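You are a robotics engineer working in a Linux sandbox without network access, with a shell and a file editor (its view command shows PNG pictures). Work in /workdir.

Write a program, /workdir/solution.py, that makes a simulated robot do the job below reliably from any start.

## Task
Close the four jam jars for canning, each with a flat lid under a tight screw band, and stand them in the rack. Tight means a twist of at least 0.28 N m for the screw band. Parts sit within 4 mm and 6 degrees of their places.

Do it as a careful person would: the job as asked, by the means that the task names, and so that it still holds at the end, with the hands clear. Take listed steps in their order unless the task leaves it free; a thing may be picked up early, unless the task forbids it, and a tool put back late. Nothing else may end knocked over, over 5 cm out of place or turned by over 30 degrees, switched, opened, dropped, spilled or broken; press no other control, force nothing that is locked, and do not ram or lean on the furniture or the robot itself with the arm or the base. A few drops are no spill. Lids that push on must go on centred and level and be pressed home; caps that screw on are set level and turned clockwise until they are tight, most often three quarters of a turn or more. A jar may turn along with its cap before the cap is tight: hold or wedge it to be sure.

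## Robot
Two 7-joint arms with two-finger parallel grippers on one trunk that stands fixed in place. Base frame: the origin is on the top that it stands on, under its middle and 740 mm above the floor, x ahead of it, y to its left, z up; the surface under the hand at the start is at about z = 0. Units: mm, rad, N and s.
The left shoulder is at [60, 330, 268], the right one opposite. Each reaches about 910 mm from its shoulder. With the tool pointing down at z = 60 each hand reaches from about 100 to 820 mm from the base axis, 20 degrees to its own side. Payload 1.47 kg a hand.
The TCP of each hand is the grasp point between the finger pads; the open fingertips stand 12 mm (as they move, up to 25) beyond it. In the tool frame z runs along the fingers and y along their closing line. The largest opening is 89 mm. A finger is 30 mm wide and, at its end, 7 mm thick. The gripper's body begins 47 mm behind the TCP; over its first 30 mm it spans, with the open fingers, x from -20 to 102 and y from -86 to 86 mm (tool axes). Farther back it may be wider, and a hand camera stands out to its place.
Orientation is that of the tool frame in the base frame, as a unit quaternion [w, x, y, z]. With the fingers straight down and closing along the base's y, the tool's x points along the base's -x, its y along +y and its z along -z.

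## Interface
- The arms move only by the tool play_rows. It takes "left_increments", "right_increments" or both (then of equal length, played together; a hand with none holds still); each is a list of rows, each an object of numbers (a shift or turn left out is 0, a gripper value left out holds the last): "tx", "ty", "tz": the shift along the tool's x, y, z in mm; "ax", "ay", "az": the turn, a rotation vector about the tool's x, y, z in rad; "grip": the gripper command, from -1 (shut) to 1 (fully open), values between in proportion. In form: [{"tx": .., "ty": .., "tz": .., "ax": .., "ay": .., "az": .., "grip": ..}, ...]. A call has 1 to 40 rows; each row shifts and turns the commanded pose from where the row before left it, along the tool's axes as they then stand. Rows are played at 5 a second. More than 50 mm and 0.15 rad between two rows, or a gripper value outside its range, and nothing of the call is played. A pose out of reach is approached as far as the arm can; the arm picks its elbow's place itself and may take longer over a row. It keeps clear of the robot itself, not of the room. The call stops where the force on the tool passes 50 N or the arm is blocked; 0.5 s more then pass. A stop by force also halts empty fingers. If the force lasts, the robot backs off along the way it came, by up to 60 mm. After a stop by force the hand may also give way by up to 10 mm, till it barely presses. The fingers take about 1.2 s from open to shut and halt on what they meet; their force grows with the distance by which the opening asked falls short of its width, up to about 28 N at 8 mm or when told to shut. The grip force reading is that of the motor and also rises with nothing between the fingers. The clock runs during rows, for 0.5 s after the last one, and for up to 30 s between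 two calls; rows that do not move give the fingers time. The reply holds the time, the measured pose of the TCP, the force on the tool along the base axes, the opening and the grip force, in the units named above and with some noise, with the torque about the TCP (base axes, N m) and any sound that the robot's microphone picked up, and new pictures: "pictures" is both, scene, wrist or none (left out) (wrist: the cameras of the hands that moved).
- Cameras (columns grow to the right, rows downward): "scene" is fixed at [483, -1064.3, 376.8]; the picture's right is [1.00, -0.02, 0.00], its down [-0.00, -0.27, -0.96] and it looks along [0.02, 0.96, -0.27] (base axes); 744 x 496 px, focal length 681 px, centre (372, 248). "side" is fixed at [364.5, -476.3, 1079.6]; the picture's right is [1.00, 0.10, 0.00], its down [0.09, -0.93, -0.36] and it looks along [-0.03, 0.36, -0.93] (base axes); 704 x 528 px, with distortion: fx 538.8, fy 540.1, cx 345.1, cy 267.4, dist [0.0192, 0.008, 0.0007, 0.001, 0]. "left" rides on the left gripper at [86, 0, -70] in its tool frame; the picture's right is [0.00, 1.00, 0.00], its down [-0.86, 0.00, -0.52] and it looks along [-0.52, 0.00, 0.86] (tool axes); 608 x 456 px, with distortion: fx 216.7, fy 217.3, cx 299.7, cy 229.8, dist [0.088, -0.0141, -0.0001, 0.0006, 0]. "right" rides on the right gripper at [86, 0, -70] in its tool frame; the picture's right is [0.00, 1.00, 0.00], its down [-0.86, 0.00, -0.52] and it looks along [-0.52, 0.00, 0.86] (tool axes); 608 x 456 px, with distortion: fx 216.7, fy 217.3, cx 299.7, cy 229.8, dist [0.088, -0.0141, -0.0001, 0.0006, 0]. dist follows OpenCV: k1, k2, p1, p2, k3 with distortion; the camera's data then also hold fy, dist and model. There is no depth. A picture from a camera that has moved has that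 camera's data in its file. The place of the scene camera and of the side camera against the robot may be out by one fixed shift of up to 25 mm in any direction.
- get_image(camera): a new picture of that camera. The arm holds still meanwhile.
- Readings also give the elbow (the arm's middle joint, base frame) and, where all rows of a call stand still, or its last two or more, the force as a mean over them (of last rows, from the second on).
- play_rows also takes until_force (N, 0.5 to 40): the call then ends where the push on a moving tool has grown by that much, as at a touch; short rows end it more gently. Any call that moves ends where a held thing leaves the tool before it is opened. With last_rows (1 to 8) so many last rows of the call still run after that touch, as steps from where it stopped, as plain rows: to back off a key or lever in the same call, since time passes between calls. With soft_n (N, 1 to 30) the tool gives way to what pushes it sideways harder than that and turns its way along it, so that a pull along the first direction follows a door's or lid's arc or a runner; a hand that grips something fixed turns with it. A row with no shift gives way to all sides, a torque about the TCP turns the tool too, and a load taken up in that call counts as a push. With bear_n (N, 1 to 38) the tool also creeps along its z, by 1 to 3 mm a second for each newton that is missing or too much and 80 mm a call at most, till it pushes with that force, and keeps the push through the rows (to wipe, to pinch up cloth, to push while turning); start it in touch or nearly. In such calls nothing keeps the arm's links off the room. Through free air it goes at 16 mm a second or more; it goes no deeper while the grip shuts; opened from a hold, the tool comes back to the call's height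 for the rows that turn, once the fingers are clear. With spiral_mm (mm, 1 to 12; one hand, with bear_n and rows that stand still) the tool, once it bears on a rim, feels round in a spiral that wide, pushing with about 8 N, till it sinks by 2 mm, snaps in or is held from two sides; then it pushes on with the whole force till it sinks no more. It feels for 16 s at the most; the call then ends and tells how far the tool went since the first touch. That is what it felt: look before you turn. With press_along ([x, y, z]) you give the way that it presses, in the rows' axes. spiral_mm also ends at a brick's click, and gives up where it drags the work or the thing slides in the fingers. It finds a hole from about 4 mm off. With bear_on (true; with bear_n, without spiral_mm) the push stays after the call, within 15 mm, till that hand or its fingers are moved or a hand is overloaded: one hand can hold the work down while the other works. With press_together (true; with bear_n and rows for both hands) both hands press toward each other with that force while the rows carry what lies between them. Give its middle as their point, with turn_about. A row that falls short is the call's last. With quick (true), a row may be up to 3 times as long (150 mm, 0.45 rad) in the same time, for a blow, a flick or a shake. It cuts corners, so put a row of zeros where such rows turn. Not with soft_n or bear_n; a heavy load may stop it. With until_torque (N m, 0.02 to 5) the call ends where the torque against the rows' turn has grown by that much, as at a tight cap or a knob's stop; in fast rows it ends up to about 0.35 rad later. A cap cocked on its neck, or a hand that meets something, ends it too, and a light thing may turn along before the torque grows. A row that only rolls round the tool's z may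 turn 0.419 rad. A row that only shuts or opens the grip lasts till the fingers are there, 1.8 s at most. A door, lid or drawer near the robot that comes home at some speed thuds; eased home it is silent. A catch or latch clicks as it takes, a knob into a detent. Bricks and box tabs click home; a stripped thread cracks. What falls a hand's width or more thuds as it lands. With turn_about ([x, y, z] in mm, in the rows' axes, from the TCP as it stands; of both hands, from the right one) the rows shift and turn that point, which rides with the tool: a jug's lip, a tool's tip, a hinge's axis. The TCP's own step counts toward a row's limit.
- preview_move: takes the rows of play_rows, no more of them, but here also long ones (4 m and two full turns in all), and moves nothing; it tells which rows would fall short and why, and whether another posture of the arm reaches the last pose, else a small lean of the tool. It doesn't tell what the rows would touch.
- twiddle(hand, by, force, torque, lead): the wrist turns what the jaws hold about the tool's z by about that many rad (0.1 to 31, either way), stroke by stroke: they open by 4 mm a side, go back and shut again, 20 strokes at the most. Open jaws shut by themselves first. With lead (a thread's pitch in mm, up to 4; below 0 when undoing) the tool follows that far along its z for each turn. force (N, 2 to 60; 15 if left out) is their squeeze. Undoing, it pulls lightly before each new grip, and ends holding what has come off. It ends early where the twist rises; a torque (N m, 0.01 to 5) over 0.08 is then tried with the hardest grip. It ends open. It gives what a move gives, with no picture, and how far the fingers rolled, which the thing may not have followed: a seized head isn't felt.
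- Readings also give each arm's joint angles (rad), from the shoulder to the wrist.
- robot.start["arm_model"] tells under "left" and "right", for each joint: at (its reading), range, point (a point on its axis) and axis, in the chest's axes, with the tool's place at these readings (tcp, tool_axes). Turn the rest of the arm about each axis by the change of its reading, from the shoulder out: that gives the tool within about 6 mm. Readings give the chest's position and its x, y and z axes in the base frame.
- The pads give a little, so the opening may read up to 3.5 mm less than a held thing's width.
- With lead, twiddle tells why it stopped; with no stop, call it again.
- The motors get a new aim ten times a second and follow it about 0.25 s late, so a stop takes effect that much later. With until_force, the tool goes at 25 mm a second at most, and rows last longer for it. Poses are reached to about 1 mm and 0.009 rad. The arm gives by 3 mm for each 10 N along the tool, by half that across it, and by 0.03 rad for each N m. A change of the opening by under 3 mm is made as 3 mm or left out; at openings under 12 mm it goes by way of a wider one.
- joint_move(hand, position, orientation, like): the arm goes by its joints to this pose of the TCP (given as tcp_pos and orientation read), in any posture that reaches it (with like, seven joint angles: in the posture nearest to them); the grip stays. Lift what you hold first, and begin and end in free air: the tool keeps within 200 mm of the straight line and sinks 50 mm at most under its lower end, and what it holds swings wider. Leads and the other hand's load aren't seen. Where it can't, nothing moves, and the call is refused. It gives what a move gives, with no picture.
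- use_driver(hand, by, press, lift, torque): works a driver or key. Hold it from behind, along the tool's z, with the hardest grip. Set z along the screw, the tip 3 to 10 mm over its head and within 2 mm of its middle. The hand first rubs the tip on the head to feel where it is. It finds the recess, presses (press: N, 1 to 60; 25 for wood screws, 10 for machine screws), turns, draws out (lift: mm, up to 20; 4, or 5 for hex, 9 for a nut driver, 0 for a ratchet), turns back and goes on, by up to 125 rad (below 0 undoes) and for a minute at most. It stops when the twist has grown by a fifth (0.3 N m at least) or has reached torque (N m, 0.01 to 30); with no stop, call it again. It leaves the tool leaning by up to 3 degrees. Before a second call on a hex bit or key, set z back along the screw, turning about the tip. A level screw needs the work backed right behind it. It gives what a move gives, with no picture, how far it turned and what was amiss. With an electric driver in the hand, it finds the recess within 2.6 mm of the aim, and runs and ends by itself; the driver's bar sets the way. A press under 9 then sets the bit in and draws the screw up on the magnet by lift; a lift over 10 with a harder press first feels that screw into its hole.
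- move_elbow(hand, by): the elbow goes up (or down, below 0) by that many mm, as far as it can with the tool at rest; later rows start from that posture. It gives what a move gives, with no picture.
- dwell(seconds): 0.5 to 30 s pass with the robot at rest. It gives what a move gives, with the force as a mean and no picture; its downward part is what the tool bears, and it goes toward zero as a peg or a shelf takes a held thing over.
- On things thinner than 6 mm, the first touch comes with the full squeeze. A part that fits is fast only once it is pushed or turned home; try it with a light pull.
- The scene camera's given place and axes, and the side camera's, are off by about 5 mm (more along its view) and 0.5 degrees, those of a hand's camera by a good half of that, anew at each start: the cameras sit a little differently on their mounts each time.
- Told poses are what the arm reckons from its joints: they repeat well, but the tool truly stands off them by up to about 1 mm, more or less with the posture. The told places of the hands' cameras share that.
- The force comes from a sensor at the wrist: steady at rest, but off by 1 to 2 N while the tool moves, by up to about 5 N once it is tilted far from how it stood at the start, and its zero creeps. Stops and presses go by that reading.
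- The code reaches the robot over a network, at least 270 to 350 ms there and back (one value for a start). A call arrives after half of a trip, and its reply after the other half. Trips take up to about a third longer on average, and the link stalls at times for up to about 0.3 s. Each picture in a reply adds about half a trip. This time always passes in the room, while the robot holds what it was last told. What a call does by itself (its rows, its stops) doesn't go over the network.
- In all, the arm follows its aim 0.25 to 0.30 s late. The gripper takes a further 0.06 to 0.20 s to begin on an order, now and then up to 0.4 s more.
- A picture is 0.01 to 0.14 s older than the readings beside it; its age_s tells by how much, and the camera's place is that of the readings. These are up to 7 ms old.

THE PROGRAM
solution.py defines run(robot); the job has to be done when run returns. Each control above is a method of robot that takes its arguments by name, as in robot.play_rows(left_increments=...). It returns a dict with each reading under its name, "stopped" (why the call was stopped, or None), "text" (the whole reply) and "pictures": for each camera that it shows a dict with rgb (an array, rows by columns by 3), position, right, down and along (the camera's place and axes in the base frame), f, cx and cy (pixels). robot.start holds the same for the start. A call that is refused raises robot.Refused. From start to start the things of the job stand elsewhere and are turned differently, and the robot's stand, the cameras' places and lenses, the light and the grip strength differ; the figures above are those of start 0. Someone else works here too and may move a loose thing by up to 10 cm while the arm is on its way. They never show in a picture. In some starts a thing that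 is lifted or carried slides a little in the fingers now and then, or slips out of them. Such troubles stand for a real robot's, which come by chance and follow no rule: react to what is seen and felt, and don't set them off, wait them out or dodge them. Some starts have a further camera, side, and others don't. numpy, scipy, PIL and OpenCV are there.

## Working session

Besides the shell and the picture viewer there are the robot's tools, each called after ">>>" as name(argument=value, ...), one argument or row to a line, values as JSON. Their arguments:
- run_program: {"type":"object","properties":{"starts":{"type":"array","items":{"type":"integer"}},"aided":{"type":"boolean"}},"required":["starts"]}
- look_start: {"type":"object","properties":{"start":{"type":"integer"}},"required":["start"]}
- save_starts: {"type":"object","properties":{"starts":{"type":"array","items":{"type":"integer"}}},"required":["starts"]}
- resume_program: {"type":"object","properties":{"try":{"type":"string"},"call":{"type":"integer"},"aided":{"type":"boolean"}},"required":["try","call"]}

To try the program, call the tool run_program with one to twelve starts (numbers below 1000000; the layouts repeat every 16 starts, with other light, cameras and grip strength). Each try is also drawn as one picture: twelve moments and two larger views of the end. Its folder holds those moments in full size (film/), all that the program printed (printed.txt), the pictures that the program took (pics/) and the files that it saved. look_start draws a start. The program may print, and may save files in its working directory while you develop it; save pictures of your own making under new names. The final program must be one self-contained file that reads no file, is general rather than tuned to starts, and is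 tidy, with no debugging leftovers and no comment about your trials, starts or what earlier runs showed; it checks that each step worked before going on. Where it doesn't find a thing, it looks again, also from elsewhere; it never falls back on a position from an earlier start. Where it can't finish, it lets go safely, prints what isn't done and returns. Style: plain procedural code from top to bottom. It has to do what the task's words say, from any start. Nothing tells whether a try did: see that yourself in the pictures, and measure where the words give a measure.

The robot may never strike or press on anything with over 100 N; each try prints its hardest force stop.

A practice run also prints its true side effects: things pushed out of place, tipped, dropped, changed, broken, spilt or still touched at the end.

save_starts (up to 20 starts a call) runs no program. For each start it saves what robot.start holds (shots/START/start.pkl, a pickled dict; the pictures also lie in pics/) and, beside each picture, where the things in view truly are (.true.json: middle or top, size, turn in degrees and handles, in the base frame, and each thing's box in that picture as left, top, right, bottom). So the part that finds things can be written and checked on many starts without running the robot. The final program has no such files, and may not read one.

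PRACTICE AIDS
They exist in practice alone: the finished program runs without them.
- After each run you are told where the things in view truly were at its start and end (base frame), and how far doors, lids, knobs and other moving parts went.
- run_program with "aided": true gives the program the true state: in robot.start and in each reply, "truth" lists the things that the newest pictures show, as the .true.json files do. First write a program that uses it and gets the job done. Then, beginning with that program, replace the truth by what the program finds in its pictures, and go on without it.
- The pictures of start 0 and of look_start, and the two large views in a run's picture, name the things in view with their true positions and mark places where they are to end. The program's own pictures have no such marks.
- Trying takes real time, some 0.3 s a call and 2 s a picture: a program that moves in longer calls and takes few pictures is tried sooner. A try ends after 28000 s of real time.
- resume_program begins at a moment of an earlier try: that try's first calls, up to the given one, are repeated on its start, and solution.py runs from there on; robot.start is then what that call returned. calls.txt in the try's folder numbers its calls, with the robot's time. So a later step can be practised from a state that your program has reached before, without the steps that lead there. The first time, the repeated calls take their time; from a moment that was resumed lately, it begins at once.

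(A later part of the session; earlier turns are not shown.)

```bash
cd /workdir; ls; ls parts dev runs | head -150; wc -l parts/*
```

```text
dev
parts
pics
runs
shots
solution.py
start0
tools_common.py
view
dev:
_a.py
_e.py
_v.py
aided.py
build.py
cam.py
carve.py
drop.py
e12.py
e13.py
e14.py
e15.py
e16.py
e17.py
e18.py
e19.py
ed.py
fake.py
flip.py
kin.py
lib0.py
lids.py
log.py
mkprobe.py
mont.py
mot0.py
mounts007.pkl
off.py
plan_view.py
probe.py
sh.sh
t_col.py
t_drift.py
t_f0.py
t_f1.py
t_f2.py
t_gamma.py
t_geo.py
t_hold.py
t_inhand.py
t_inhand2.py
t_lidedge.py
t_lidset.py
t_look.py
t_meet.py
t_mem.py
t_probe.py
t_rack.py
t_ref.py
t_room.py
t_speed.py
t_spot.py
t_stock.py
t_trace.py
t_w.py
t_w2.py
t_w3.py
t_w4.py
t_w5.py

parts:
p10_head.py
p15_read.py
p20_kin.py
p25_clear.py
p30_move.py
p40_cam.py
p45_room.py
p50_rack.py
p55_things.py
p58_look.py
p59_survey.py
p60_handle.py
p70_job.py
p90_run.py

runs:
002_start4
003_start4
004_start4
006_start20
006_start4
007_start0
007_start1
007_start2
007_start3
007_start4
007_start5
007_start6
007_start7
008_start7
009_start32
009_start33
009_start34
009_start36
010_start32
010_start33
010_start34
010_start35
010_start36
010_start37
010_start38
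010_start39
011_start49
011_start51
011_start54
011_start55
011_start56
011_start57
011_start58
011_start59
011_start60
011_start61
011_start62
011_start63
012_start54
013_start64
013_start66
013_start67
013_start68
013_start69
013_start70
013_start75
013_start77
014_start81
014_start83
014_start87
014_start88
014_start89
014_start90
014_start92
014_start94
015_start0
015_start2
015_start3
015_start6
016_start6
017_start6
018_start6
019_start6
020_start100
020_start101
020_start102
020_start107
020_start109
020_start111
020_start96
020_start99
021_start15
  170 parts/p10_head.py
   26 parts/p15_read.py
  145 parts/p20_kin.py
  214 parts/p25_clear.py
  111 parts/p30_move.py
  132 parts/p40_cam.py
   51 parts/p45_room.py
   82 parts/p50_rack.py
  108 parts/p55_things.py
  116 parts/p58_look.py
  171 parts/p59_survey.py
  305 parts/p60_handle.py
  247 parts/p70_job.py
   81 parts/p90_run.py
 1959 total
```

```bash
cd /workdir; cat parts/p10_head.py parts/p15_read.py parts/p20_kin.py
```

```text
"""Close four jam jars with flat lids and screw bands and stand them in the rack.

The hand cameras find the things. Each jar gets a lid and then a band, which is
run down while the jar stands on the table. One hand then lifts the jar by its
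band into the other hand, twists the band tight and lowers the jar into the rack.
Lengths are in mm, angles in rad, forces in N and torques in N m.
"""
import contextlib
import itertools

import cv2
import numpy as np
from scipy import ndimage
from scipy.optimize import least_squares
from scipy.sparse.csgraph import dijkstra
from scipy.spatial import Delaunay
from scipy.spatial.distance import cdist
from scipy.spatial.transform import Rotation

HANDS = ("left", "right")
OTHER = {"left": "right", "right": "left"}
MIRROR = {"left": -1.0, "right": 1.0}
UP = np.array([0.0, 0.0, 1.0])
FULL_OPENING = 89.0
ARM_GAP = 16.0

# For each kind of thing: its size, how far its top lies beyond the TCP when
# it is held, and the openings that take it in and that hold it.
RADIUS = {"jar": 29.0, "lid": 26.5, "band": 30.5}
HEIGHT = {"jar": 76.0, "lid": 5.0, "band": 14.5}
DEPTH = {"jar": -26.0, "lid": 17.0, "band": 8.5}
OPEN = {"jar": 76.0, "lid": 70.0, "band": 76.0}
SHUT = {"jar": 0.0, "lid": 50.0, "band": 0.0}
# Heights of a lid's top and a band's top.
LID_ON_STAND, LID_ON_JAR, BAND_ON_JAR, BAND_HOME = 25.0, 78.3, 85.5, 80.5
PITCH, JAR_WEIGHT = 4.7, 2.3
# The twist that a band has to bear, and the one that is aimed at.
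TIGHT, FIRM = 0.28, 0.41
# The TCP's height when a thing is carried, the longest turn in one go, and
# how far below its top the second hand holds a jar.
HOVER = {"jar": 200.0, "lid": 135.0, "band": 135.0}
STROKE = 4.8
HOLD_BELOW = 48.5
# Loads travel in legs of this length at most, which keeps their speed low.
CARRY_LEG = 90.0
# How far a thing that has caught on its way down is shifted toward the side on which it rests.
NUDGE = {"jar": -2.0, "lid": -1.0, "band": 1.3}
# The greatest tilt of a band in the fingers that can be put right on the way.
SLIGHT = 0.15
# The tilt from which a closed jar counts as fallen, and the leans of the fingers over a thing that stands or has fallen.
FALLEN = 0.7
LEANS, FALLEN_LEANS = (0.0, 0.2, -0.2, 0.4, -0.4, 0.6, 0.8), (1.0, 0.8, -0.8, 1.2, 1.35, 0.6, -0.6)

# The rims that show in a picture: the mix of colours that falls outward across
# each, its radius, and how far below the top its near and its far half lie.
# Then the share of them that has to fit.
RIMS = {"jar": (((-1, 0, 1), 26.0, 8.5, 2.0), ((1, 0, -1), 22.3, 0.0, 3.5)),
        "lid": (((-1, 2.25, -1), 26.55, 2.0, 0.0),),
        "held lid": (((-1, 2.1, -1), 26.35, 1.0, 0.0),),
        "upturned lid": (((-1, 2, -1), 21.3, 3.0, 0.0), ((1, -2, 1), 25.65, 3.0, 3.0)),
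        "band": (((-1, 0, 1), 30.25, 1.4, 0.6), ((1, 0, -1), 22.0, 0.6, 0.9)),
        "upturned band": (((-1, 0, 1), 30.25, 1.4, 0.6), ((1, 0, -1), 22.0, 13.5, 14.0))}
SURE = {"jar": 0.4, "lid": 0.55, "band": 0.55, "tilted jar": 0.5}
# How much a level thing in the fingers seems to be tilted, as the camera sees its rounded edge aslant.
SEEMING_TILT = {"lid": 0.009, "band": -0.01}
# The colour that marks a thing, and rings (weight, depth below the top, inner
# and outer radius) in which that colour speaks for it or against it.
MARKS = {"jar": ("jam", ((0.4, 9, 0, 22), (0.3, 35, 0, 22), (0.35, 62, 0, 22), (-0.5, 9, 31, 40))),
         "tilted jar": ("jam", ((1.0, 0, 0, 20), (-0.5, 0, 55, 65))),
         "lid": ("gold", ((1.0, 0, 0, 24), (-1.0, 0, 29, 35))),
         "band": ("steel", ((1.0, 0, 23.5, 28.5), (-0.7, 0, 0, 18), (-0.7, 0, 34, 40)))}
# How far the middle of the jam lies below a closed jar's top. The jar's outline as lines between points (radius,
# height above that middle), each with how much jam, gold, steel and any colour at all speak for the jar there.
JAM_DEPTH = 48.0
OUTLINE = (((0, 48), (22, 48), (-0.5, 0.7, -0.3, 0.0)), ((22, 48), (30, 48), (-0.4, 0.0, 0.3, -0.2)),
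           ((30, 48), (30, 33), (-0.4, 0.0, 0.3, -0.2)), ((25, 32), (29, 26), (1.0, 0.0, 0.0, -0.5)),
           ((29, 26), (29, -30), (1.0, 0.0, 0.0, -0.5)), ((29, -30), (0, -33), (1.0, 0.0, 0.0, -0.5)))

# The rack's rings and the dark dots in them, from the middle of its plate; its handles lie along x.
RINGS = 45.0 * np.array([[1, 1, 0], [-1, 1, 0], [-1, -1, 0], [1, -1, 0]])
DOTS = (RINGS[:, None] + RINGS * 12 / 45).reshape(-1, 3) + 8.0 * UP
PLATE_TOP, RING_TOP = 8.0, 40.0

# How far a jar has come, and the height of its top then.
BARE, LIDDED, BANDED, TIGHTENED, RACKED = range(5)
JAR_TOPS = (HEIGHT["jar"], LID_ON_JAR, BAND_HOME + 2, BAND_HOME, BAND_HOME + PLATE_TOP)
NEXT_PART = {BARE: "lid", LIDDED: "band"}
# The part of the table that is searched; beyond it the arms keep high.
WORK_MIDDLE, WORK_REACH = np.array([350.0, 0.0, 0.0]), 720.0
# Places from which the left hand surveys the table; the right one uses their mirror images.
LOOKOUTS = ((230, 140), (560, 220), (330, 400), (680, 60), (170, 100), (420, 60), (540, 420), (250, 220), (600, 160))
# How many steps may go wrong, and how often the whole table is searched in vain, before the job is given up.
PATIENCE, SEARCHES = 24, 4

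# Capsules (link, end, end, radius) round the right arm with all joints at zero,
# from its shoulder. The left arm is its mirror image.
ARM_CAPSULES = (
    (0, (0, 0, -250), (0, 0, -20), 55), (0, (-75, 0, -245), (-75, 0, -245), 25),
    (2, (0, -10, 0), (0, 72, 0), 52), (2, (0, 75, 50), (0, 75, 105), 50),
    (3, (0, 5, 105), (0, 0, 225), 52), (3, (52, 25, 293), (52, -70, 293), 52),
    (4, (12, -66, 335), (-25, -62, 375), 46), (4, (-25, 0, 380), (-25, 0, 485), 44),
    (5, (-25, -35, 510), (-25, -72, 580), 34), (5, (-25, -62, 635), (-25, 15, 635), 44),
    (6, (-60, 0, 640), (-95, 0, 630), 47), (6, (-101, 0, 670), (-101, 0, 735), 41),
)
# Postures that are tried, as a swing of the elbow and a roll of the forearm.
USUAL = ((0.0, 0.0), (0.6, 0.0), (-0.6, 0.0))
UNUSUAL = ((1.0, 0.0), (-1.0, 0.0), (0.0, 2.7), (0.0, -2.7), (0.6, 2.4), (-0.6, -2.4), (0.4, -2.6), (-0.4, 2.6))
JOINT_WEIGHTS = np.array([1, 1, 1, 1, 0.6, 0.6, 0.3])
# The camera post that stands between the arms.
POST_CAPSULES = (
    (0, (0, 0, 15), (0, 0, 50), 47), (0, (-15, 0, 120), (-190, 0, 760), 23),
    (0, (-85, -20, 94), (48, -15, 94), 18), (0, (-85, 20, 94), (48, 15, 94), 18),
)
# Corners of the leaflet's sheet: along its foot, toward its back, up.
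SHEET = np.array([[-210, -96, 0], [210, -96, 0], [210, 38, 265], [-210, 38, 265]], float)

state = {}
chance = np.random.default_rng(0)


class Trouble(Exception):
    """A step did not work out as planned."""


# ---------------------------------------------------------------- geometry

def wrap(angle):
    return (angle + np.pi) % (2 * np.pi) - np.pi


def heading(angle):
    angle = np.asarray(angle, float)
    return np.stack([np.cos(angle), np.sin(angle), np.zeros_like(angle)], -1)


def bearing(vector):
    return np.arctan2(vector[..., 1], vector[..., 0])


def length(vector):
    return np.linalg.norm(vector, axis=-1)


def apart(a, b):
    """Level distance between places."""
    return length((a - b)[..., :2])


def at_height(place, z):
    return np.array([place[0], place[1], z], float)


def turn(rotation_vector):
    return Rotation.from_rotvec(rotation_vector).as_matrix()


def turn_vector(axes):
    return Rotation.from_matrix(axes).as_rotvec()


def tool_down(yaw, lean=0.0, toward=0.0):
    """Tool axes with the camera on the side yaw and the fingers leaning toward a bearing."""
    x = heading(yaw)
    return turn(lean * np.cross(heading(toward), UP)) @ np.stack([x, np.cross(x, UP), -UP], 1)


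def tip_length(opening):
    """How far the fingertips stand beyond the TCP; they swing on links of 55 mm."""
    return np.sqrt(55.0 ** 2 - (35.5 - (FULL_OPENING - opening) / 2) ** 2) - 30.0


# ---------------------------------------------------------------- readings

def call(control, **arguments):
    """Use one of the robot's controls and keep its readings."""
    reply = getattr(state["robot"], control)(**arguments)
    if "left_tcp_pos" in reply:
        state["reading"] = reply
    return reply


def place_of(hand):
    return np.array(state["reading"][hand + "_tcp_pos"], float)


def axes_of(hand):
    return Rotation.from_quat(np.roll(state["reading"][hand + "_orientation"], -1)).as_matrix()


def joints(hand):
    return np.array(state["reading"][hand + "_joint angles"], float)


def opening_of(hand):
    return min(state["reading"][hand + "_gripper_width"], FULL_OPENING)


# ---------------------------------------------------------------- arm model

def link_motions(points, axes, angles):
    """Turn and shift of each link, from the base out, for each row of joint angles."""
    spin = np.tile(np.eye(3), (len(angles), 1, 1))
    shift = np.zeros((len(angles), 3))
    motions = [(spin, shift)]
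    for point, axis, angle in zip(points, axes, angles.T):
        step = turn(angle[:, None] * axis)
        shift = shift + np.einsum("nij,nj->ni", spin, point - step @ point)
        spin = spin @ step
        motions.append((spin, shift))
    return motions


def string_balls(capsules):
    """Rows of (link, x, y, z, radius) that fill the capsules."""
    balls = []
    for link, a, b, radius in capsules:
        count = int(np.ceil(length(np.subtract(a, b)) / radius)) + 1
        balls += [(link, *middle, radius) for middle in np.linspace(a, b, count)]
    return np.array(balls)


def read_arm(start, hand):
    """The arm's joints, tool and links as they stand with all joints at zero."""
    model = start["arm_model"][hand]
    chest = np.array(start["chest position"])
    points = np.array(model["point"]) + chest
    axes = np.array(model["axis"]) / length(np.array(model["axis"]))[:, None]
    motions = [(spin[0], shift[0]) for spin, shift in link_motions(points, axes, -np.array([model["at"]]))]
    spin, shift = motions[7]
    balls = string_balls(ARM_CAPSULES)
    balls[:, 1:4] = balls[:, 1:4] * [1, MIRROR[hand], 1] + points[0]
    return {
        "points": np.array([s @ point + t for (s, t), point in zip(motions, points)]),
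        "axes": np.array([s @ axis for (s, _), axis in zip(motions, axes)]),
        "tcp": spin @ (np.array(model["tcp"]) + chest) + shift,
        "tool": turn(turn_vector(spin @ np.array(model["tool_axes"]).T)),
        "range": np.array(model["range"]),
        "shoulder": points[0],
        "balls": balls,
    }


def forward(hand, angles):
    """TCP places, tool axes and link motions for rows of joint angles."""
    arm = state["arms"][hand]
    motions = link_motions(arm["points"], arm["axes"], np.atleast_2d(angles))
    spin, shift = motions[7]
    return spin @ arm["tcp"] + shift, spin @ arm["tool"], motions


def solve(hand, places, axes, seeds):
    """Joint angles near the seeds for the poses, and whether each of them reaches its pose."""
    arm = state["arms"][hand]
    angles = np.array(np.atleast_2d(seeds), float)
    lever = 300.0
    for _ in range(25):
        tcp, tool, motions = forward(hand, angles)
        error = np.hstack([(places - tcp) / lever, turn_vector(axes @ tool.transpose(0, 2, 1))])
        if np.abs(error).max() < 1e-4:
            break
        columns = []
        for (spin, shift), point, axis in zip(motions, arm["points"], arm["axes"]):
            along = spin @ axis
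            columns.append(np.hstack([np.cross(along, tcp - spin @ point - shift) / lever, along]))
        jacobian = np.stack(columns, 2)
        square = jacobian @ jacobian.transpose(0, 2, 1) + 1e-3 * np.eye(6)
        step = (jacobian.transpose(0, 2, 1) @ np.linalg.solve(square, error[..., None]))[..., 0]
        angles += step / np.maximum(1, np.abs(step).max(1, keepdims=True) / 0.3)
    return angles, np.abs(error).max(1) < 2e-3


def elbow_up(hand, places, axes, swings=0.0, rolls=0.0):
    """Postures that come close to the poses, as seeds: the elbow swung from straight up, the forearm rolled."""
    arm = state["arms"][hand]
    upper, fore = arm["points"][3] - arm["points"][1], arm["points"][5] - arm["points"][3]
    offset, _, tool_length = np.abs(arm["tcp"] - arm["points"][5])
    side = np.sign(np.cos(rolls))
    offset = side * offset
    wrist = places - tool_length * axes[:, :, 2] - arm["shoulder"]
    out = heading(bearing(wrist))
    pitch = np.arctan2((axes[:, :, 2] * out).sum(1), -axes[:, 2, 2]).clip(-0.7, 1.4)
    radius, height = length(wrist[:, :2]) - offset * np.cos(pitch), wrist[:, 2] - offset * np.sin(pitch)
    a, b, c = length(upper), length(fore), np.hypot(radius, height)
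    rise = np.arccos(np.clip((a * a + c * c - b * b) / (2 * a * c), -1, 1))
    bend = np.arccos(np.clip((c * c - a * a - b * b) / (2 * a * b), -1, 1))
    angles = np.zeros((len(places), 7))
    angles[:, 0] = MIRROR[hand] * bearing(wrist) - 0.7 * swings
    angles[:, 2], angles[:, 4] = swings, rolls - 0.4 * swings
    angles[:, 1] = np.arctan2(radius, height) - rise - np.arctan2(upper[0], upper[2])
    angles[:, 3] = bend + np.arctan2(upper[0], upper[2]) - np.arctan2(fore[0], fore[2])
    angles[:, 5] = side * (np.pi - pitch - angles[:, 1] - angles[:, 3])
    rest = forward(hand, angles)[1].transpose(0, 2, 1) @ axes
    angles[:, 6] = MIRROR[hand] * np.arctan2(rest[:, 1, 0] - rest[:, 0, 1], rest[:, 0, 0] + rest[:, 1, 1])
    return angles


def joint_room(hand, angles):
    """How far the postures are from a joint's end or from a stretched elbow."""
    low, high = state["arms"][hand]["range"].T
    return np.minimum(np.minimum(angles - low, high - angles).min(-1), angles[..., 3] - 0.55)


def hand_balls(opening):
    """Balls round the gripper and its camera, in tool axes."""
    half, tip = opening / 2, tip_length(opening)
    capsules = [(7, (3, -28, -66), (3, 28, -66), 27), (7, (0, -16, -110), (0, 16, -110), 38),
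                (7, (91, 0, -77), (91, 0, -77), 21), (7, (50, 0, -112), (70, 0, -98), 13)]
    for side in (-1, 1):
        capsules += [(7, (-10, side * (half + 4), tip - 6), (10, side * (half + 4), tip - 6), 6),
                     (7, (-8, side * (half + 8), tip - 22), (8, side * (half + 8), tip - 22), 9),
                     (7, (0, side * (half + 16), tip - 45), (0, side * (half + 34), tip - 73), 14),
                     (7, (-44, side * 9, -87), (-44, side * 9, -102), 21)]
    return string_balls(capsules)


def load_balls(hold):
    """Balls round the edges of a held thing, in tool axes. They count as link 8."""
    up = tool_down(0.0, hold["lean"])[2]
    across = np.cross([0, 1, 0], up)
    kind = hold["thing"]["kind"]
    size = 10.0 if kind == "jar" else 7.0
    ring = (RADIUS[kind] + 1 - size) * heading(np.arange(10) * np.pi / 5)[:, :2] @ [across, (0, 1, 0)]
    depths = (15, 42, BAND_HOME - size) if kind == "jar" else (HEIGHT[kind] / 2,)
    return np.array([(8, *(hold["offset"] - depth * up + point), size) for depth in depths for point in ring])


def arm_balls(hand, angles, opening, hold=None):
    """Middles, radii and link numbers of the balls round an arm and what it holds."""
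    tcp, tool, motions = forward(hand, angles)
    links, gripper = state["arms"][hand]["balls"], hand_balls(opening)
    if hold:
        gripper = np.vstack([gripper, load_balls(hold)])
    middles = [links[links[:, 0] == link, 1:4] @ spin.transpose(0, 2, 1) + shift[:, None]
               for link, (spin, shift) in enumerate(motions)]
    middles.append(gripper[:, 1:4] @ tool.transpose(0, 2, 1) + tcp[:, None])
    balls = np.vstack([links, gripper])
    return np.concatenate(middles, 1), balls[:, 4], balls[:, 0]


def balls_now(hand):
    return arm_balls(hand, joints(hand), opening_of(hand), state["holds"][hand])
```

```bash
cd /workdir; cat parts/p25_clear.py parts/p30_move.py parts/p45_room.py
```

```text
# ---------------------------------------------------------------- what is known of the things

def new_thing(kind, top, found=True):
    """The record of a thing. Its tilt is a turn from upright; a jar's skew is how far its lid lies off its middle.

    It counts the steps with it that failed, the tries in a row to take it, and how often it was set aside.
    """
    return {"kind": kind, "stage": BARE, "top": top, "tilt": np.zeros(3), "found": found, "upturned": False,
            "skew": np.zeros(3), "askew": False, "fails": 0, "tries": 0, "shifts": 0}


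def fallen(thing):
    return length(thing["tilt"]) > FALLEN


def forget(thing):
    state["things"] = [known for known in state["things"] if known is not thing]


def lying(kind=None):
    """The things, of one kind or of all, that have been found and are in neither hand."""
    return [thing for thing in state["things"] if kind in (None, thing["kind"]) and thing["found"]
            and not any(hold and hold["thing"] is thing for hold in state["holds"].values())]


def loaded_hands():
    return [hand for hand in HANDS if state["holds"][hand]]


def missing():
    return [thing for thing in state["things"] if not thing["found"]]


def racked():
    return [jar for jar in lying("jar") if jar["stage"] == RACKED]


# ---------------------------------------------------------------- keeping clear

def seen_from(pose, points):
    """Coordinates of points in the axes of a body that stands at (x, y, yaw)."""
    offset = points - at_height(pose, 0)
    return offset @ heading(pose[2]), offset @ heading(pose[2] + np.pi / 2), offset[..., 2]


def beyond(*gaps):
    return np.sqrt(sum(np.maximum(gap, 0) ** 2 for gap in gaps))


def clutter_gap(points, visited=None):
    """Distance of points from all that stands on the table, but for the thing at the visited place."""
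    x, y, z = seen_from(state["leaflet"], points)
    slope = (SHEET[3] - SHEET[0]) / length(SHEET[3] - SHEET[0])
    in_front = slope[1] * z - slope[2] * (y - SHEET[0, 1])
    gaps = [beyond(np.abs(x) - SHEET[1, 0], np.max([in_front, np.abs(y) + SHEET[0, 1], z - SHEET[2, 2]], 0)) - 12]
    if state["rack"] is not None:
        x, y, z = seen_from(state["rack"], points)
        gaps += [beyond(np.abs(x) - 80, np.abs(y) - 80, z - RING_TOP), beyond(np.abs(x) - 115, np.abs(y) - 33, z - 53)]
    drums = [(thing["top"], RADIUS[thing["kind"]], thing["tilt"]) for thing in lying() + missing()]
    for top, radius, tilt in drums + [(*stand, np.zeros(3)) for stand in state["stands"]]:
        if visited is None or apart(top, visited) > 20:
            x, y, z = np.moveaxis((points - top) @ turn(tilt), -1, 0)
            gaps.append(beyond(np.hypot(x, y) - radius, z, -z - JAR_TOPS[RACKED]))
    return np.min(gaps, 0)


def ball_gap(middles, radii, other_middles, other_radii):
    """For each posture, the least distance between its balls and a fixed set of balls."""
    gaps = cdist(middles.reshape(-1, 3), other_middles.reshape(-1, 3)).reshape(*middles.shape[:2], -1, len(other_radii))
    return ((gaps - other_radii).min((2, 3)) - radii).min(1)


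def clearances(hand, angles, opening, hold, other, visited=None):
    """For each posture, its room toward the things, wall, table, own links, post, other arm and joint ends."""
    middles, radii, links = arm_balls(hand, angles, opening, hold)
    outer, inner = links >= 6, links <= 3
    own = length(middles[:, outer, None] - middles[:, None, inner]) - radii[outer, None] - radii[inner]
    middles, radii, links = middles[:, links > 0], radii[links > 0], links[links > 0]
    margins = np.where(links < 7, 4.0, 0.0)
    lifted = (radii > 10) | (visited is None)
    normal, distance = state["wall"]
    unseen = (apart(middles, WORK_MIDDLE) - WORK_REACH).clip(0, 300)
    return np.stack([(clutter_gap(middles, visited) - radii - margins).min(1),
                     (distance - middles @ normal - radii - 3 * (4 - margins)).min(1),
                     (middles[..., 2] - radii - unseen)[:, lifted].min(1),
                     own.min((1, 2)) - 15,
                     ball_gap(middles, radii + 2 * margins, state["post"][:, 1:4], state["post"][:, 4]),
                     ball_gap(middles, radii, *other[:2]) - ARM_GAP,
                     150 * (joint_room(hand, np.atleast_2d(angles)) - 0.04)], 1)


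def crowding(rooms):
    return 60 * np.exp(-rooms.clip(-20) / 10).sum(-1)


def ways_through(hand, stages, other, visited=None, variants=USUAL):
    """Clear ways through stages (places, axes, opening, hold) that each offer the same choices.

    A way is a choice with the arm's posture at each stage. The best way comes first.
    """
    places, axes = stages[0][:2]
    choices = np.tile(np.arange(len(places)), len(variants))
    seeds = elbow_up(hand, places[choices], axes[choices], *np.repeat(variants, len(places), 0).T)
    postures, rooms = seeds[:, None], np.full((len(choices), 1), np.inf)
    keep = length(places - 247 * axes[:, :, 2] - state["arms"][hand]["shoulder"])[choices] < 740
    for places, axes, opening, hold in stages:
        choices, postures, rooms = choices[keep], postures[keep], rooms[keep]
        if not len(choices):
            return []
        angles, keep = solve(hand, places[choices], axes[choices], postures[:, -1])
        postures = np.concatenate([postures, angles[:, None]], 1)
        rooms = np.minimum(rooms, clearances(hand, angles, opening, hold, other, visited))
        keep &= rooms.min(1) > 0
    first = postures[:, 1]
    costs = (crowding(rooms) + np.abs(postures[:, 1:, [2, 4]]).max(1) @ [3, 6] + np.abs(first[:, 6])
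             + 2 * np.abs(first - joints(hand)).max(1))
    return [{"choice": choices[k], "postures": postures[k, 1:], "room": rooms[k].min(), "cost": costs[k]}
            for k in np.argsort(costs) if keep[k]]


def upright(hand, places, rolls):
    """Postures with the tool straight down and the camera turned by rolls from outward, and which are in reach."""
    yaws = bearing(places - state["arms"][hand]["shoulder"]) + rolls
    axes = np.array([tool_down(yaw) for yaw in yaws])
    return solve(hand, places, axes, elbow_up(hand, places, axes))


def waypoints(hand, ends, other):
    """Clear postures above the two ends of a route and spread over the table."""
    places, axes, _ = forward(hand, ends)
    shifts = np.array([(x, y, z) for x, y in ((0, 0), (110, 0), (-110, 0), (0, 110), (0, -110)) for z in (50, 130, 230)])
    near, reached = solve(hand, (places[:, None] + shifts).reshape(-1, 3), axes.repeat(len(shifts), 0),
                          ends.repeat(len(shifts), 0))
    fan = np.array([at_height(state["arms"][hand]["shoulder"] + radius * heading(angle), z)
                    for radius in (280, 400, 530) for angle in np.arange(-1.6, 1.7, 0.4) for z in (240, 400)])
    wide, wide_reached = upright(hand, fan, 0.0)
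    wide[:, 6] = np.resize([*ends[:, 6], ends[:, 6].mean(), 0, ends[:, 6].mean()], len(wide))
    postures = np.vstack([near[reached], wide[wide_reached]])
    return postures[clearances(hand, postures, opening_of(hand), state["holds"][hand], other).min(1) > 14]


def leg_is_clear(hand, ends, other, route_ends):
    """Whether a joint move keeps its distance, stays near the straight line and tilts a jar no more than it must."""
    hold = state["holds"][hand]
    count = int(length((ends[1] - ends[0]) * [30, 30, 20, 20, 12, 12, 6])) + 4
    angles = np.vstack([route_ends, np.linspace(*ends, count)])
    places, axes, _ = forward(hand, angles)
    places, tilts = places[2:], length(axes[:, 2] - axes[1, 2])
    if (length(places - np.linspace(places[0], places[-1], count)).max() > 170
            or places[:, 2].min() < places[[0, -1], 2].min() - 35
            or hold and hold["thing"]["kind"] == "jar" and tilts.max() > tilts[0] + SLIGHT):
        return False
    rooms = clearances(hand, angles, opening_of(hand), hold, other)
    return (rooms > np.minimum(12, rooms[:2].min(0) - 2)).all()


def feelers(hand, ends, other):
    """Postures reached by short clear moves out from the two ends of a route, till the two sets meet."""
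    trees = [[ends[0]], [ends[1]]]
    for _ in range(700):
        aim = chance.uniform(ends.min(0) - 0.6, ends.max(0) + 0.6)
        for tree in trees:
            near = min(tree, key=lambda posture: length((posture - aim) * JOINT_WEIGHTS))
            for posture in np.linspace(near, aim, int(length((aim - near) * JOINT_WEIGHTS) / 0.35) + 2)[1:]:
                if not leg_is_clear(hand, np.array([near, posture]), other, ends):
                    break
                near = posture
                tree.append(near)
            met, aim = length(near - aim) < 1e-6, near
        if met:
            return np.vstack(trees)
        trees.reverse()
    return ends[:0]


def find_route(hand, start, goal, other, barred=()):
    """Postures that lead to the goal by clear joint moves, leaving out legs that were refused, or None."""
    ends = np.array([start, goal])
    for cramped in (False, True):
        between = feelers(hand, ends, other) if cramped else waypoints(hand, ends, other)
        nodes = np.vstack([ends, between])
        costs = cdist(nodes * JOINT_WEIGHTS, nodes * JOINT_WEIGHTS) ** (1 + cramped) + 0.5
        for a, b in barred:
            costs[np.ix_(length(nodes - a) < 0.3, length(nodes - b) < 0.3)] = np.inf
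        tested = set()
        while len(tested) < 300:
            before = dijkstra(costs, indices=0, return_predecessors=True)[1]
            route = [1]
            while route[0] > 0:
                route.insert(0, before[route[0]])
            if route[0] < 0:
                break
            legs = set(zip(route, route[1:])) - tested
            if not legs:
                return nodes[route[1:]]
            tested |= legs
            for a, b in legs:
                if not leg_is_clear(hand, nodes[[a, b]], other, ends):
                    costs[a, b] = np.inf
    return None


def find_rest(hand):
    """A folded posture in which the arm is out of the other's way."""
    shoulder = state["arms"][hand]["shoulder"]
    places = np.array([at_height(shoulder + radius * heading(angle), z) for radius in (230, 280)
                       for angle in np.arange(-1.4, 1.5, 0.1) for z in (340, 420)])
    angles, reached = upright(hand, places, 0.0)
    base = state["arms"][OTHER[hand]]["balls"][:1]
    rooms = clearances(hand, angles, FULL_OPENING, None, (base[:, 1:4], base[:, 4]))
    merit = 0.2 * places[:, 2] - 0.1 * places[:, 0] - np.abs(places[:, 1] - 1.45 * shoulder[1]) - 2 * crowding(rooms)
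    return angles[np.where(reached, merit, -np.inf).argmax()]


# ---------------------------------------------------------------- moving

def gripping(hand, kind):
    """Whether the fingers stand as wide as such a thing."""
    return max(2 * RADIUS[kind] - 3.5, SHUT[kind] + 1.3) < opening_of(hand) < 2 * RADIUS[kind] + 2


def settle(hand, reply, place, axes):
    """Note the pose from which the hand's next rows start, and see that its load is still there."""
    arrived = not reply["stopped"] and length(place_of(hand) - place) < 8
    state["aims"][hand] = (place, axes) if arrived else (place_of(hand), axes_of(hand))
    hold = state["holds"][hand]
    if hold and (abs(opening_of(hand) - hold["width"]) > 2.2 or not gripping(hand, hold["by"])):
        raise Trouble(f"the {hold['thing']['kind']} slipped in the {hand} hand")
    if not arrived and not reply["stopped"]:
        raise Trouble(f"the {hand} hand fell short")
    return arrived


def rows_along(axes, shift, spin, count, pivot):
    """Rows that shift a point of the tool evenly while the tool turns about it."""
    swing = pivot - turn(spin / count) @ pivot
    steps = [(*((axes @ turn(spin * k / count)).T @ shift / count + swing), *(spin / count)) for k in range(count)]
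    return [dict(zip(("tx", "ty", "tz", "ax", "ay", "az"), map(float, step))) for step in steps]


def slide(hand, place, axes=None, step=30.0, **stops):
    """Move the tool in a straight line. False where it is stopped on the way."""
    start, start_axes = state["aims"][hand]
    axes = start_axes if axes is None else axes
    spin = turn_vector(start_axes.T @ axes)
    count = min(int(max(length(place - start) / step, length(spin) / 0.12)) + 1, 40)
    rows = rows_along(start_axes, place - start, spin, count, np.zeros(3))
    return settle(hand, call("play_rows", **{hand + "_increments": rows}, **stops), place, axes)


def glide(hand, place, axes=None, step=30.0):
    """Move the tool in a straight line on which nothing should be in its way."""
    if not slide(hand, place, axes, step):
        raise Trouble(f"the {hand} hand was stopped on its way")


def rise(hand, z, step=20.0):
    place = state["aims"][hand][0]
    if place[2] < z - 1:
        glide(hand, at_height(place, z), step=step)


def screw(hand, angle, sink, step, pivot, **stops):
    """Roll the tool clockwise about a point while it sinks. False where it is stopped on the way."""
    (place, axes), pivot = state["aims"][hand], pivot * [1, 0, 0]
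    rows = rows_along(axes, -sink * UP, angle * UP, min(int(np.ceil(abs(angle) / step)), 40), pivot)
    reply = call("play_rows", **{hand + "_increments": rows}, **stops)
    end = axes @ turn(angle * UP)
    return settle(hand, reply, place - sink * UP + axes @ pivot - end @ pivot, end)


def grip(hand, opening):
    """Drive the fingers toward an opening and give the one that they reach."""
    call("play_rows", **{hand + "_increments": [{"grip": float(2 * opening / FULL_OPENING - 1)}]})
    return opening_of(hand)


def swing(hand, posture, halvings=3):
    """Move the joints to a posture, in parts where the wrist swings far or the robot refuses. False where that fails."""
    start, (places, axes, _) = joints(hand), forward(hand, posture)
    steady = np.abs(np.linspace(start[5], posture[5], 20)).min() > 0.4 and abs(posture[4] - start[4]) < 0.8
    if steady or not halvings or np.abs(posture - start)[:6].max() < 0.6:
        try:
            reply = call("joint_move", hand=hand, position=places[0].tolist(), like=posture.tolist(),
                         orientation=np.roll(Rotation.from_matrix(axes[0]).as_quat(), 1).tolist())
            if not settle(hand, reply, places[0], axes[0]):
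                raise Trouble(f"the {hand} arm was stopped on its way")
            return np.abs(joints(hand) - posture).max() < 1
        except state["robot"].Refused:
            if not halvings:
                return False
    return swing(hand, (start + posture) / 2, halvings - 1) and swing(hand, posture, halvings - 1)


def travel(hand, goal):
    """Take the arm to a posture by joint moves that keep clear of everything. False where there is no way."""
    barred = []
    if np.abs(joints(hand) - goal).max() < 0.05 and length(forward(hand, goal)[0][0] - state["aims"][hand][0]) < 1:
        return True
    for _ in range(3):
        route = find_route(hand, joints(hand), goal, balls_now(OTHER[hand]), barred)
        if route is None:
            break
        for posture in route:
            way = length(forward(hand, posture)[0][0] - place_of(hand)) if state["holds"][hand] else 0
            if not all(swing(hand, step) for step in np.linspace(joints(hand), posture, int(way / CARRY_LEG) + 2)[1:]):
                barred.append((joints(hand), posture))
                break
        else:
            return True
    return False


def rest(hand):
    """Fold an arm out of the way; the other one makes room first where it has to."""
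    if np.abs(joints(hand) - state["rests"][hand]).max() > 0.15 and not travel(hand, state["rests"][hand]):
        if not all(travel(arm, state["rests"][arm]) for arm in (OTHER[hand], hand)):
            raise Trouble(f"the {hand} arm cannot get out of the way")


def resting(hand):
    """The balls round an arm in its folded posture."""
    return arm_balls(hand, state["rests"][hand], FULL_OPENING)


# ---------------------------------------------------------------- the room

def contrast(pictures, images, inside, outside):
    """Mean step of the images from points outside an outline to those inside, over all pictures."""
    return sum(np.nan_to_num(sample(image, project(picture, inside)) - sample(image, project(picture, outside)))
               for picture, image in zip(pictures, images)).mean(-1)


def find_leaflet(pictures):
    """Pose of the standing leaflet, from the outline of its pale sheet."""
    paper = [masked(picture, ramp(red, -0.08, -0.17) * ramp(yellow, 0.2, 0.1) * ramp(warm, -0.9, -0.7)
                    * ramp(cv2.dilate(light, None), -0.35, 0.35))
             for picture, (red, yellow, warm, light) in zip(pictures, map(hues, pictures))]
    share = np.linspace(0.06, 0.94, 12)[:, None]
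    outline = np.vstack([SHEET[k - 1] + share * (SHEET[k] - SHEET[k - 1]) for k in range(4)])
    inward = np.repeat([SHEET[k - 2] - SHEET[k - 1] for k in range(4)], len(share), 0)
    inward /= length(inward)[:, None]

    def score(poses, widths):
        return sum(contrast(pictures, paper, placed(poses, outline + width * inward),
                            placed(poses, (outline - width * inward).clip([-999, -999, 0])))
                   for width in widths) / len(widths)

    poses = np.array(list(itertools.product(range(150, 900, 25), range(-600, 601, 25), np.arange(-3.1, 3.1, 0.13))))
    poses = poses[(heading(poses[:, 2] + np.pi / 2)[:, :2] * (poses[:, :2] - [150, 0])).sum(1) > 100]
    leads = poses[np.argsort(-np.concatenate([score(batch, [25]) for batch in np.array_split(poses, 20)]))[:12]]
    return max((climb(lambda tried: score(tried, [5, 10, 18]), lead, [12, 12, 0.06], 3) for lead in leads),
               key=lambda fit: fit[1])[0]


def find_wall(pictures, leaflet):
    """Normal and distance of the table's back edge behind the leaflet, where the wall rises."""
    wood = [masked(picture, ramp(red, -0.22, -0.12) * ramp(yellow, 0.25, 0.15))
            for picture, (red, yellow, _, _) in zip(pictures, map(hues, pictures))]
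    line = np.linspace(-750, 750, 100)[:, None] * [1, 0, 0]
    poses = np.array([(*(leaflet[:2] + back * heading(leaflet[2] + skew + np.pi / 2)[:2]), leaflet[2] + skew)
                      for back in range(96, 232, 4) for skew in np.arange(-0.33, 0.34, 0.015)])
    scores = sum(contrast(pictures, wood, placed(poses, line - [0, width, 0]), placed(poses, line + [0, width, 0]))
                 for width in (8, 20, 40))
    x, y, yaw = poses[scores.argmax()]
    normal = heading(yaw + np.pi / 2)
    return normal, max(normal @ [x, y, 0] - 10, *(normal @ arm["shoulder"] + 140 for arm in state["arms"].values()))


def hide_leaflet(picture):
    """Keep the leaflet, whose drawings look like the things, out of the search."""
    corners = np.vstack([SHEET, SHEET[:2] * [1, -1, 1]]) * 1.03
    edges = np.vstack([np.linspace(a, b, 12) for a, b in itertools.combinations(corners, 2)])
    cover(picture["clear"], picture, placed(state["leaflet"], edges))
```

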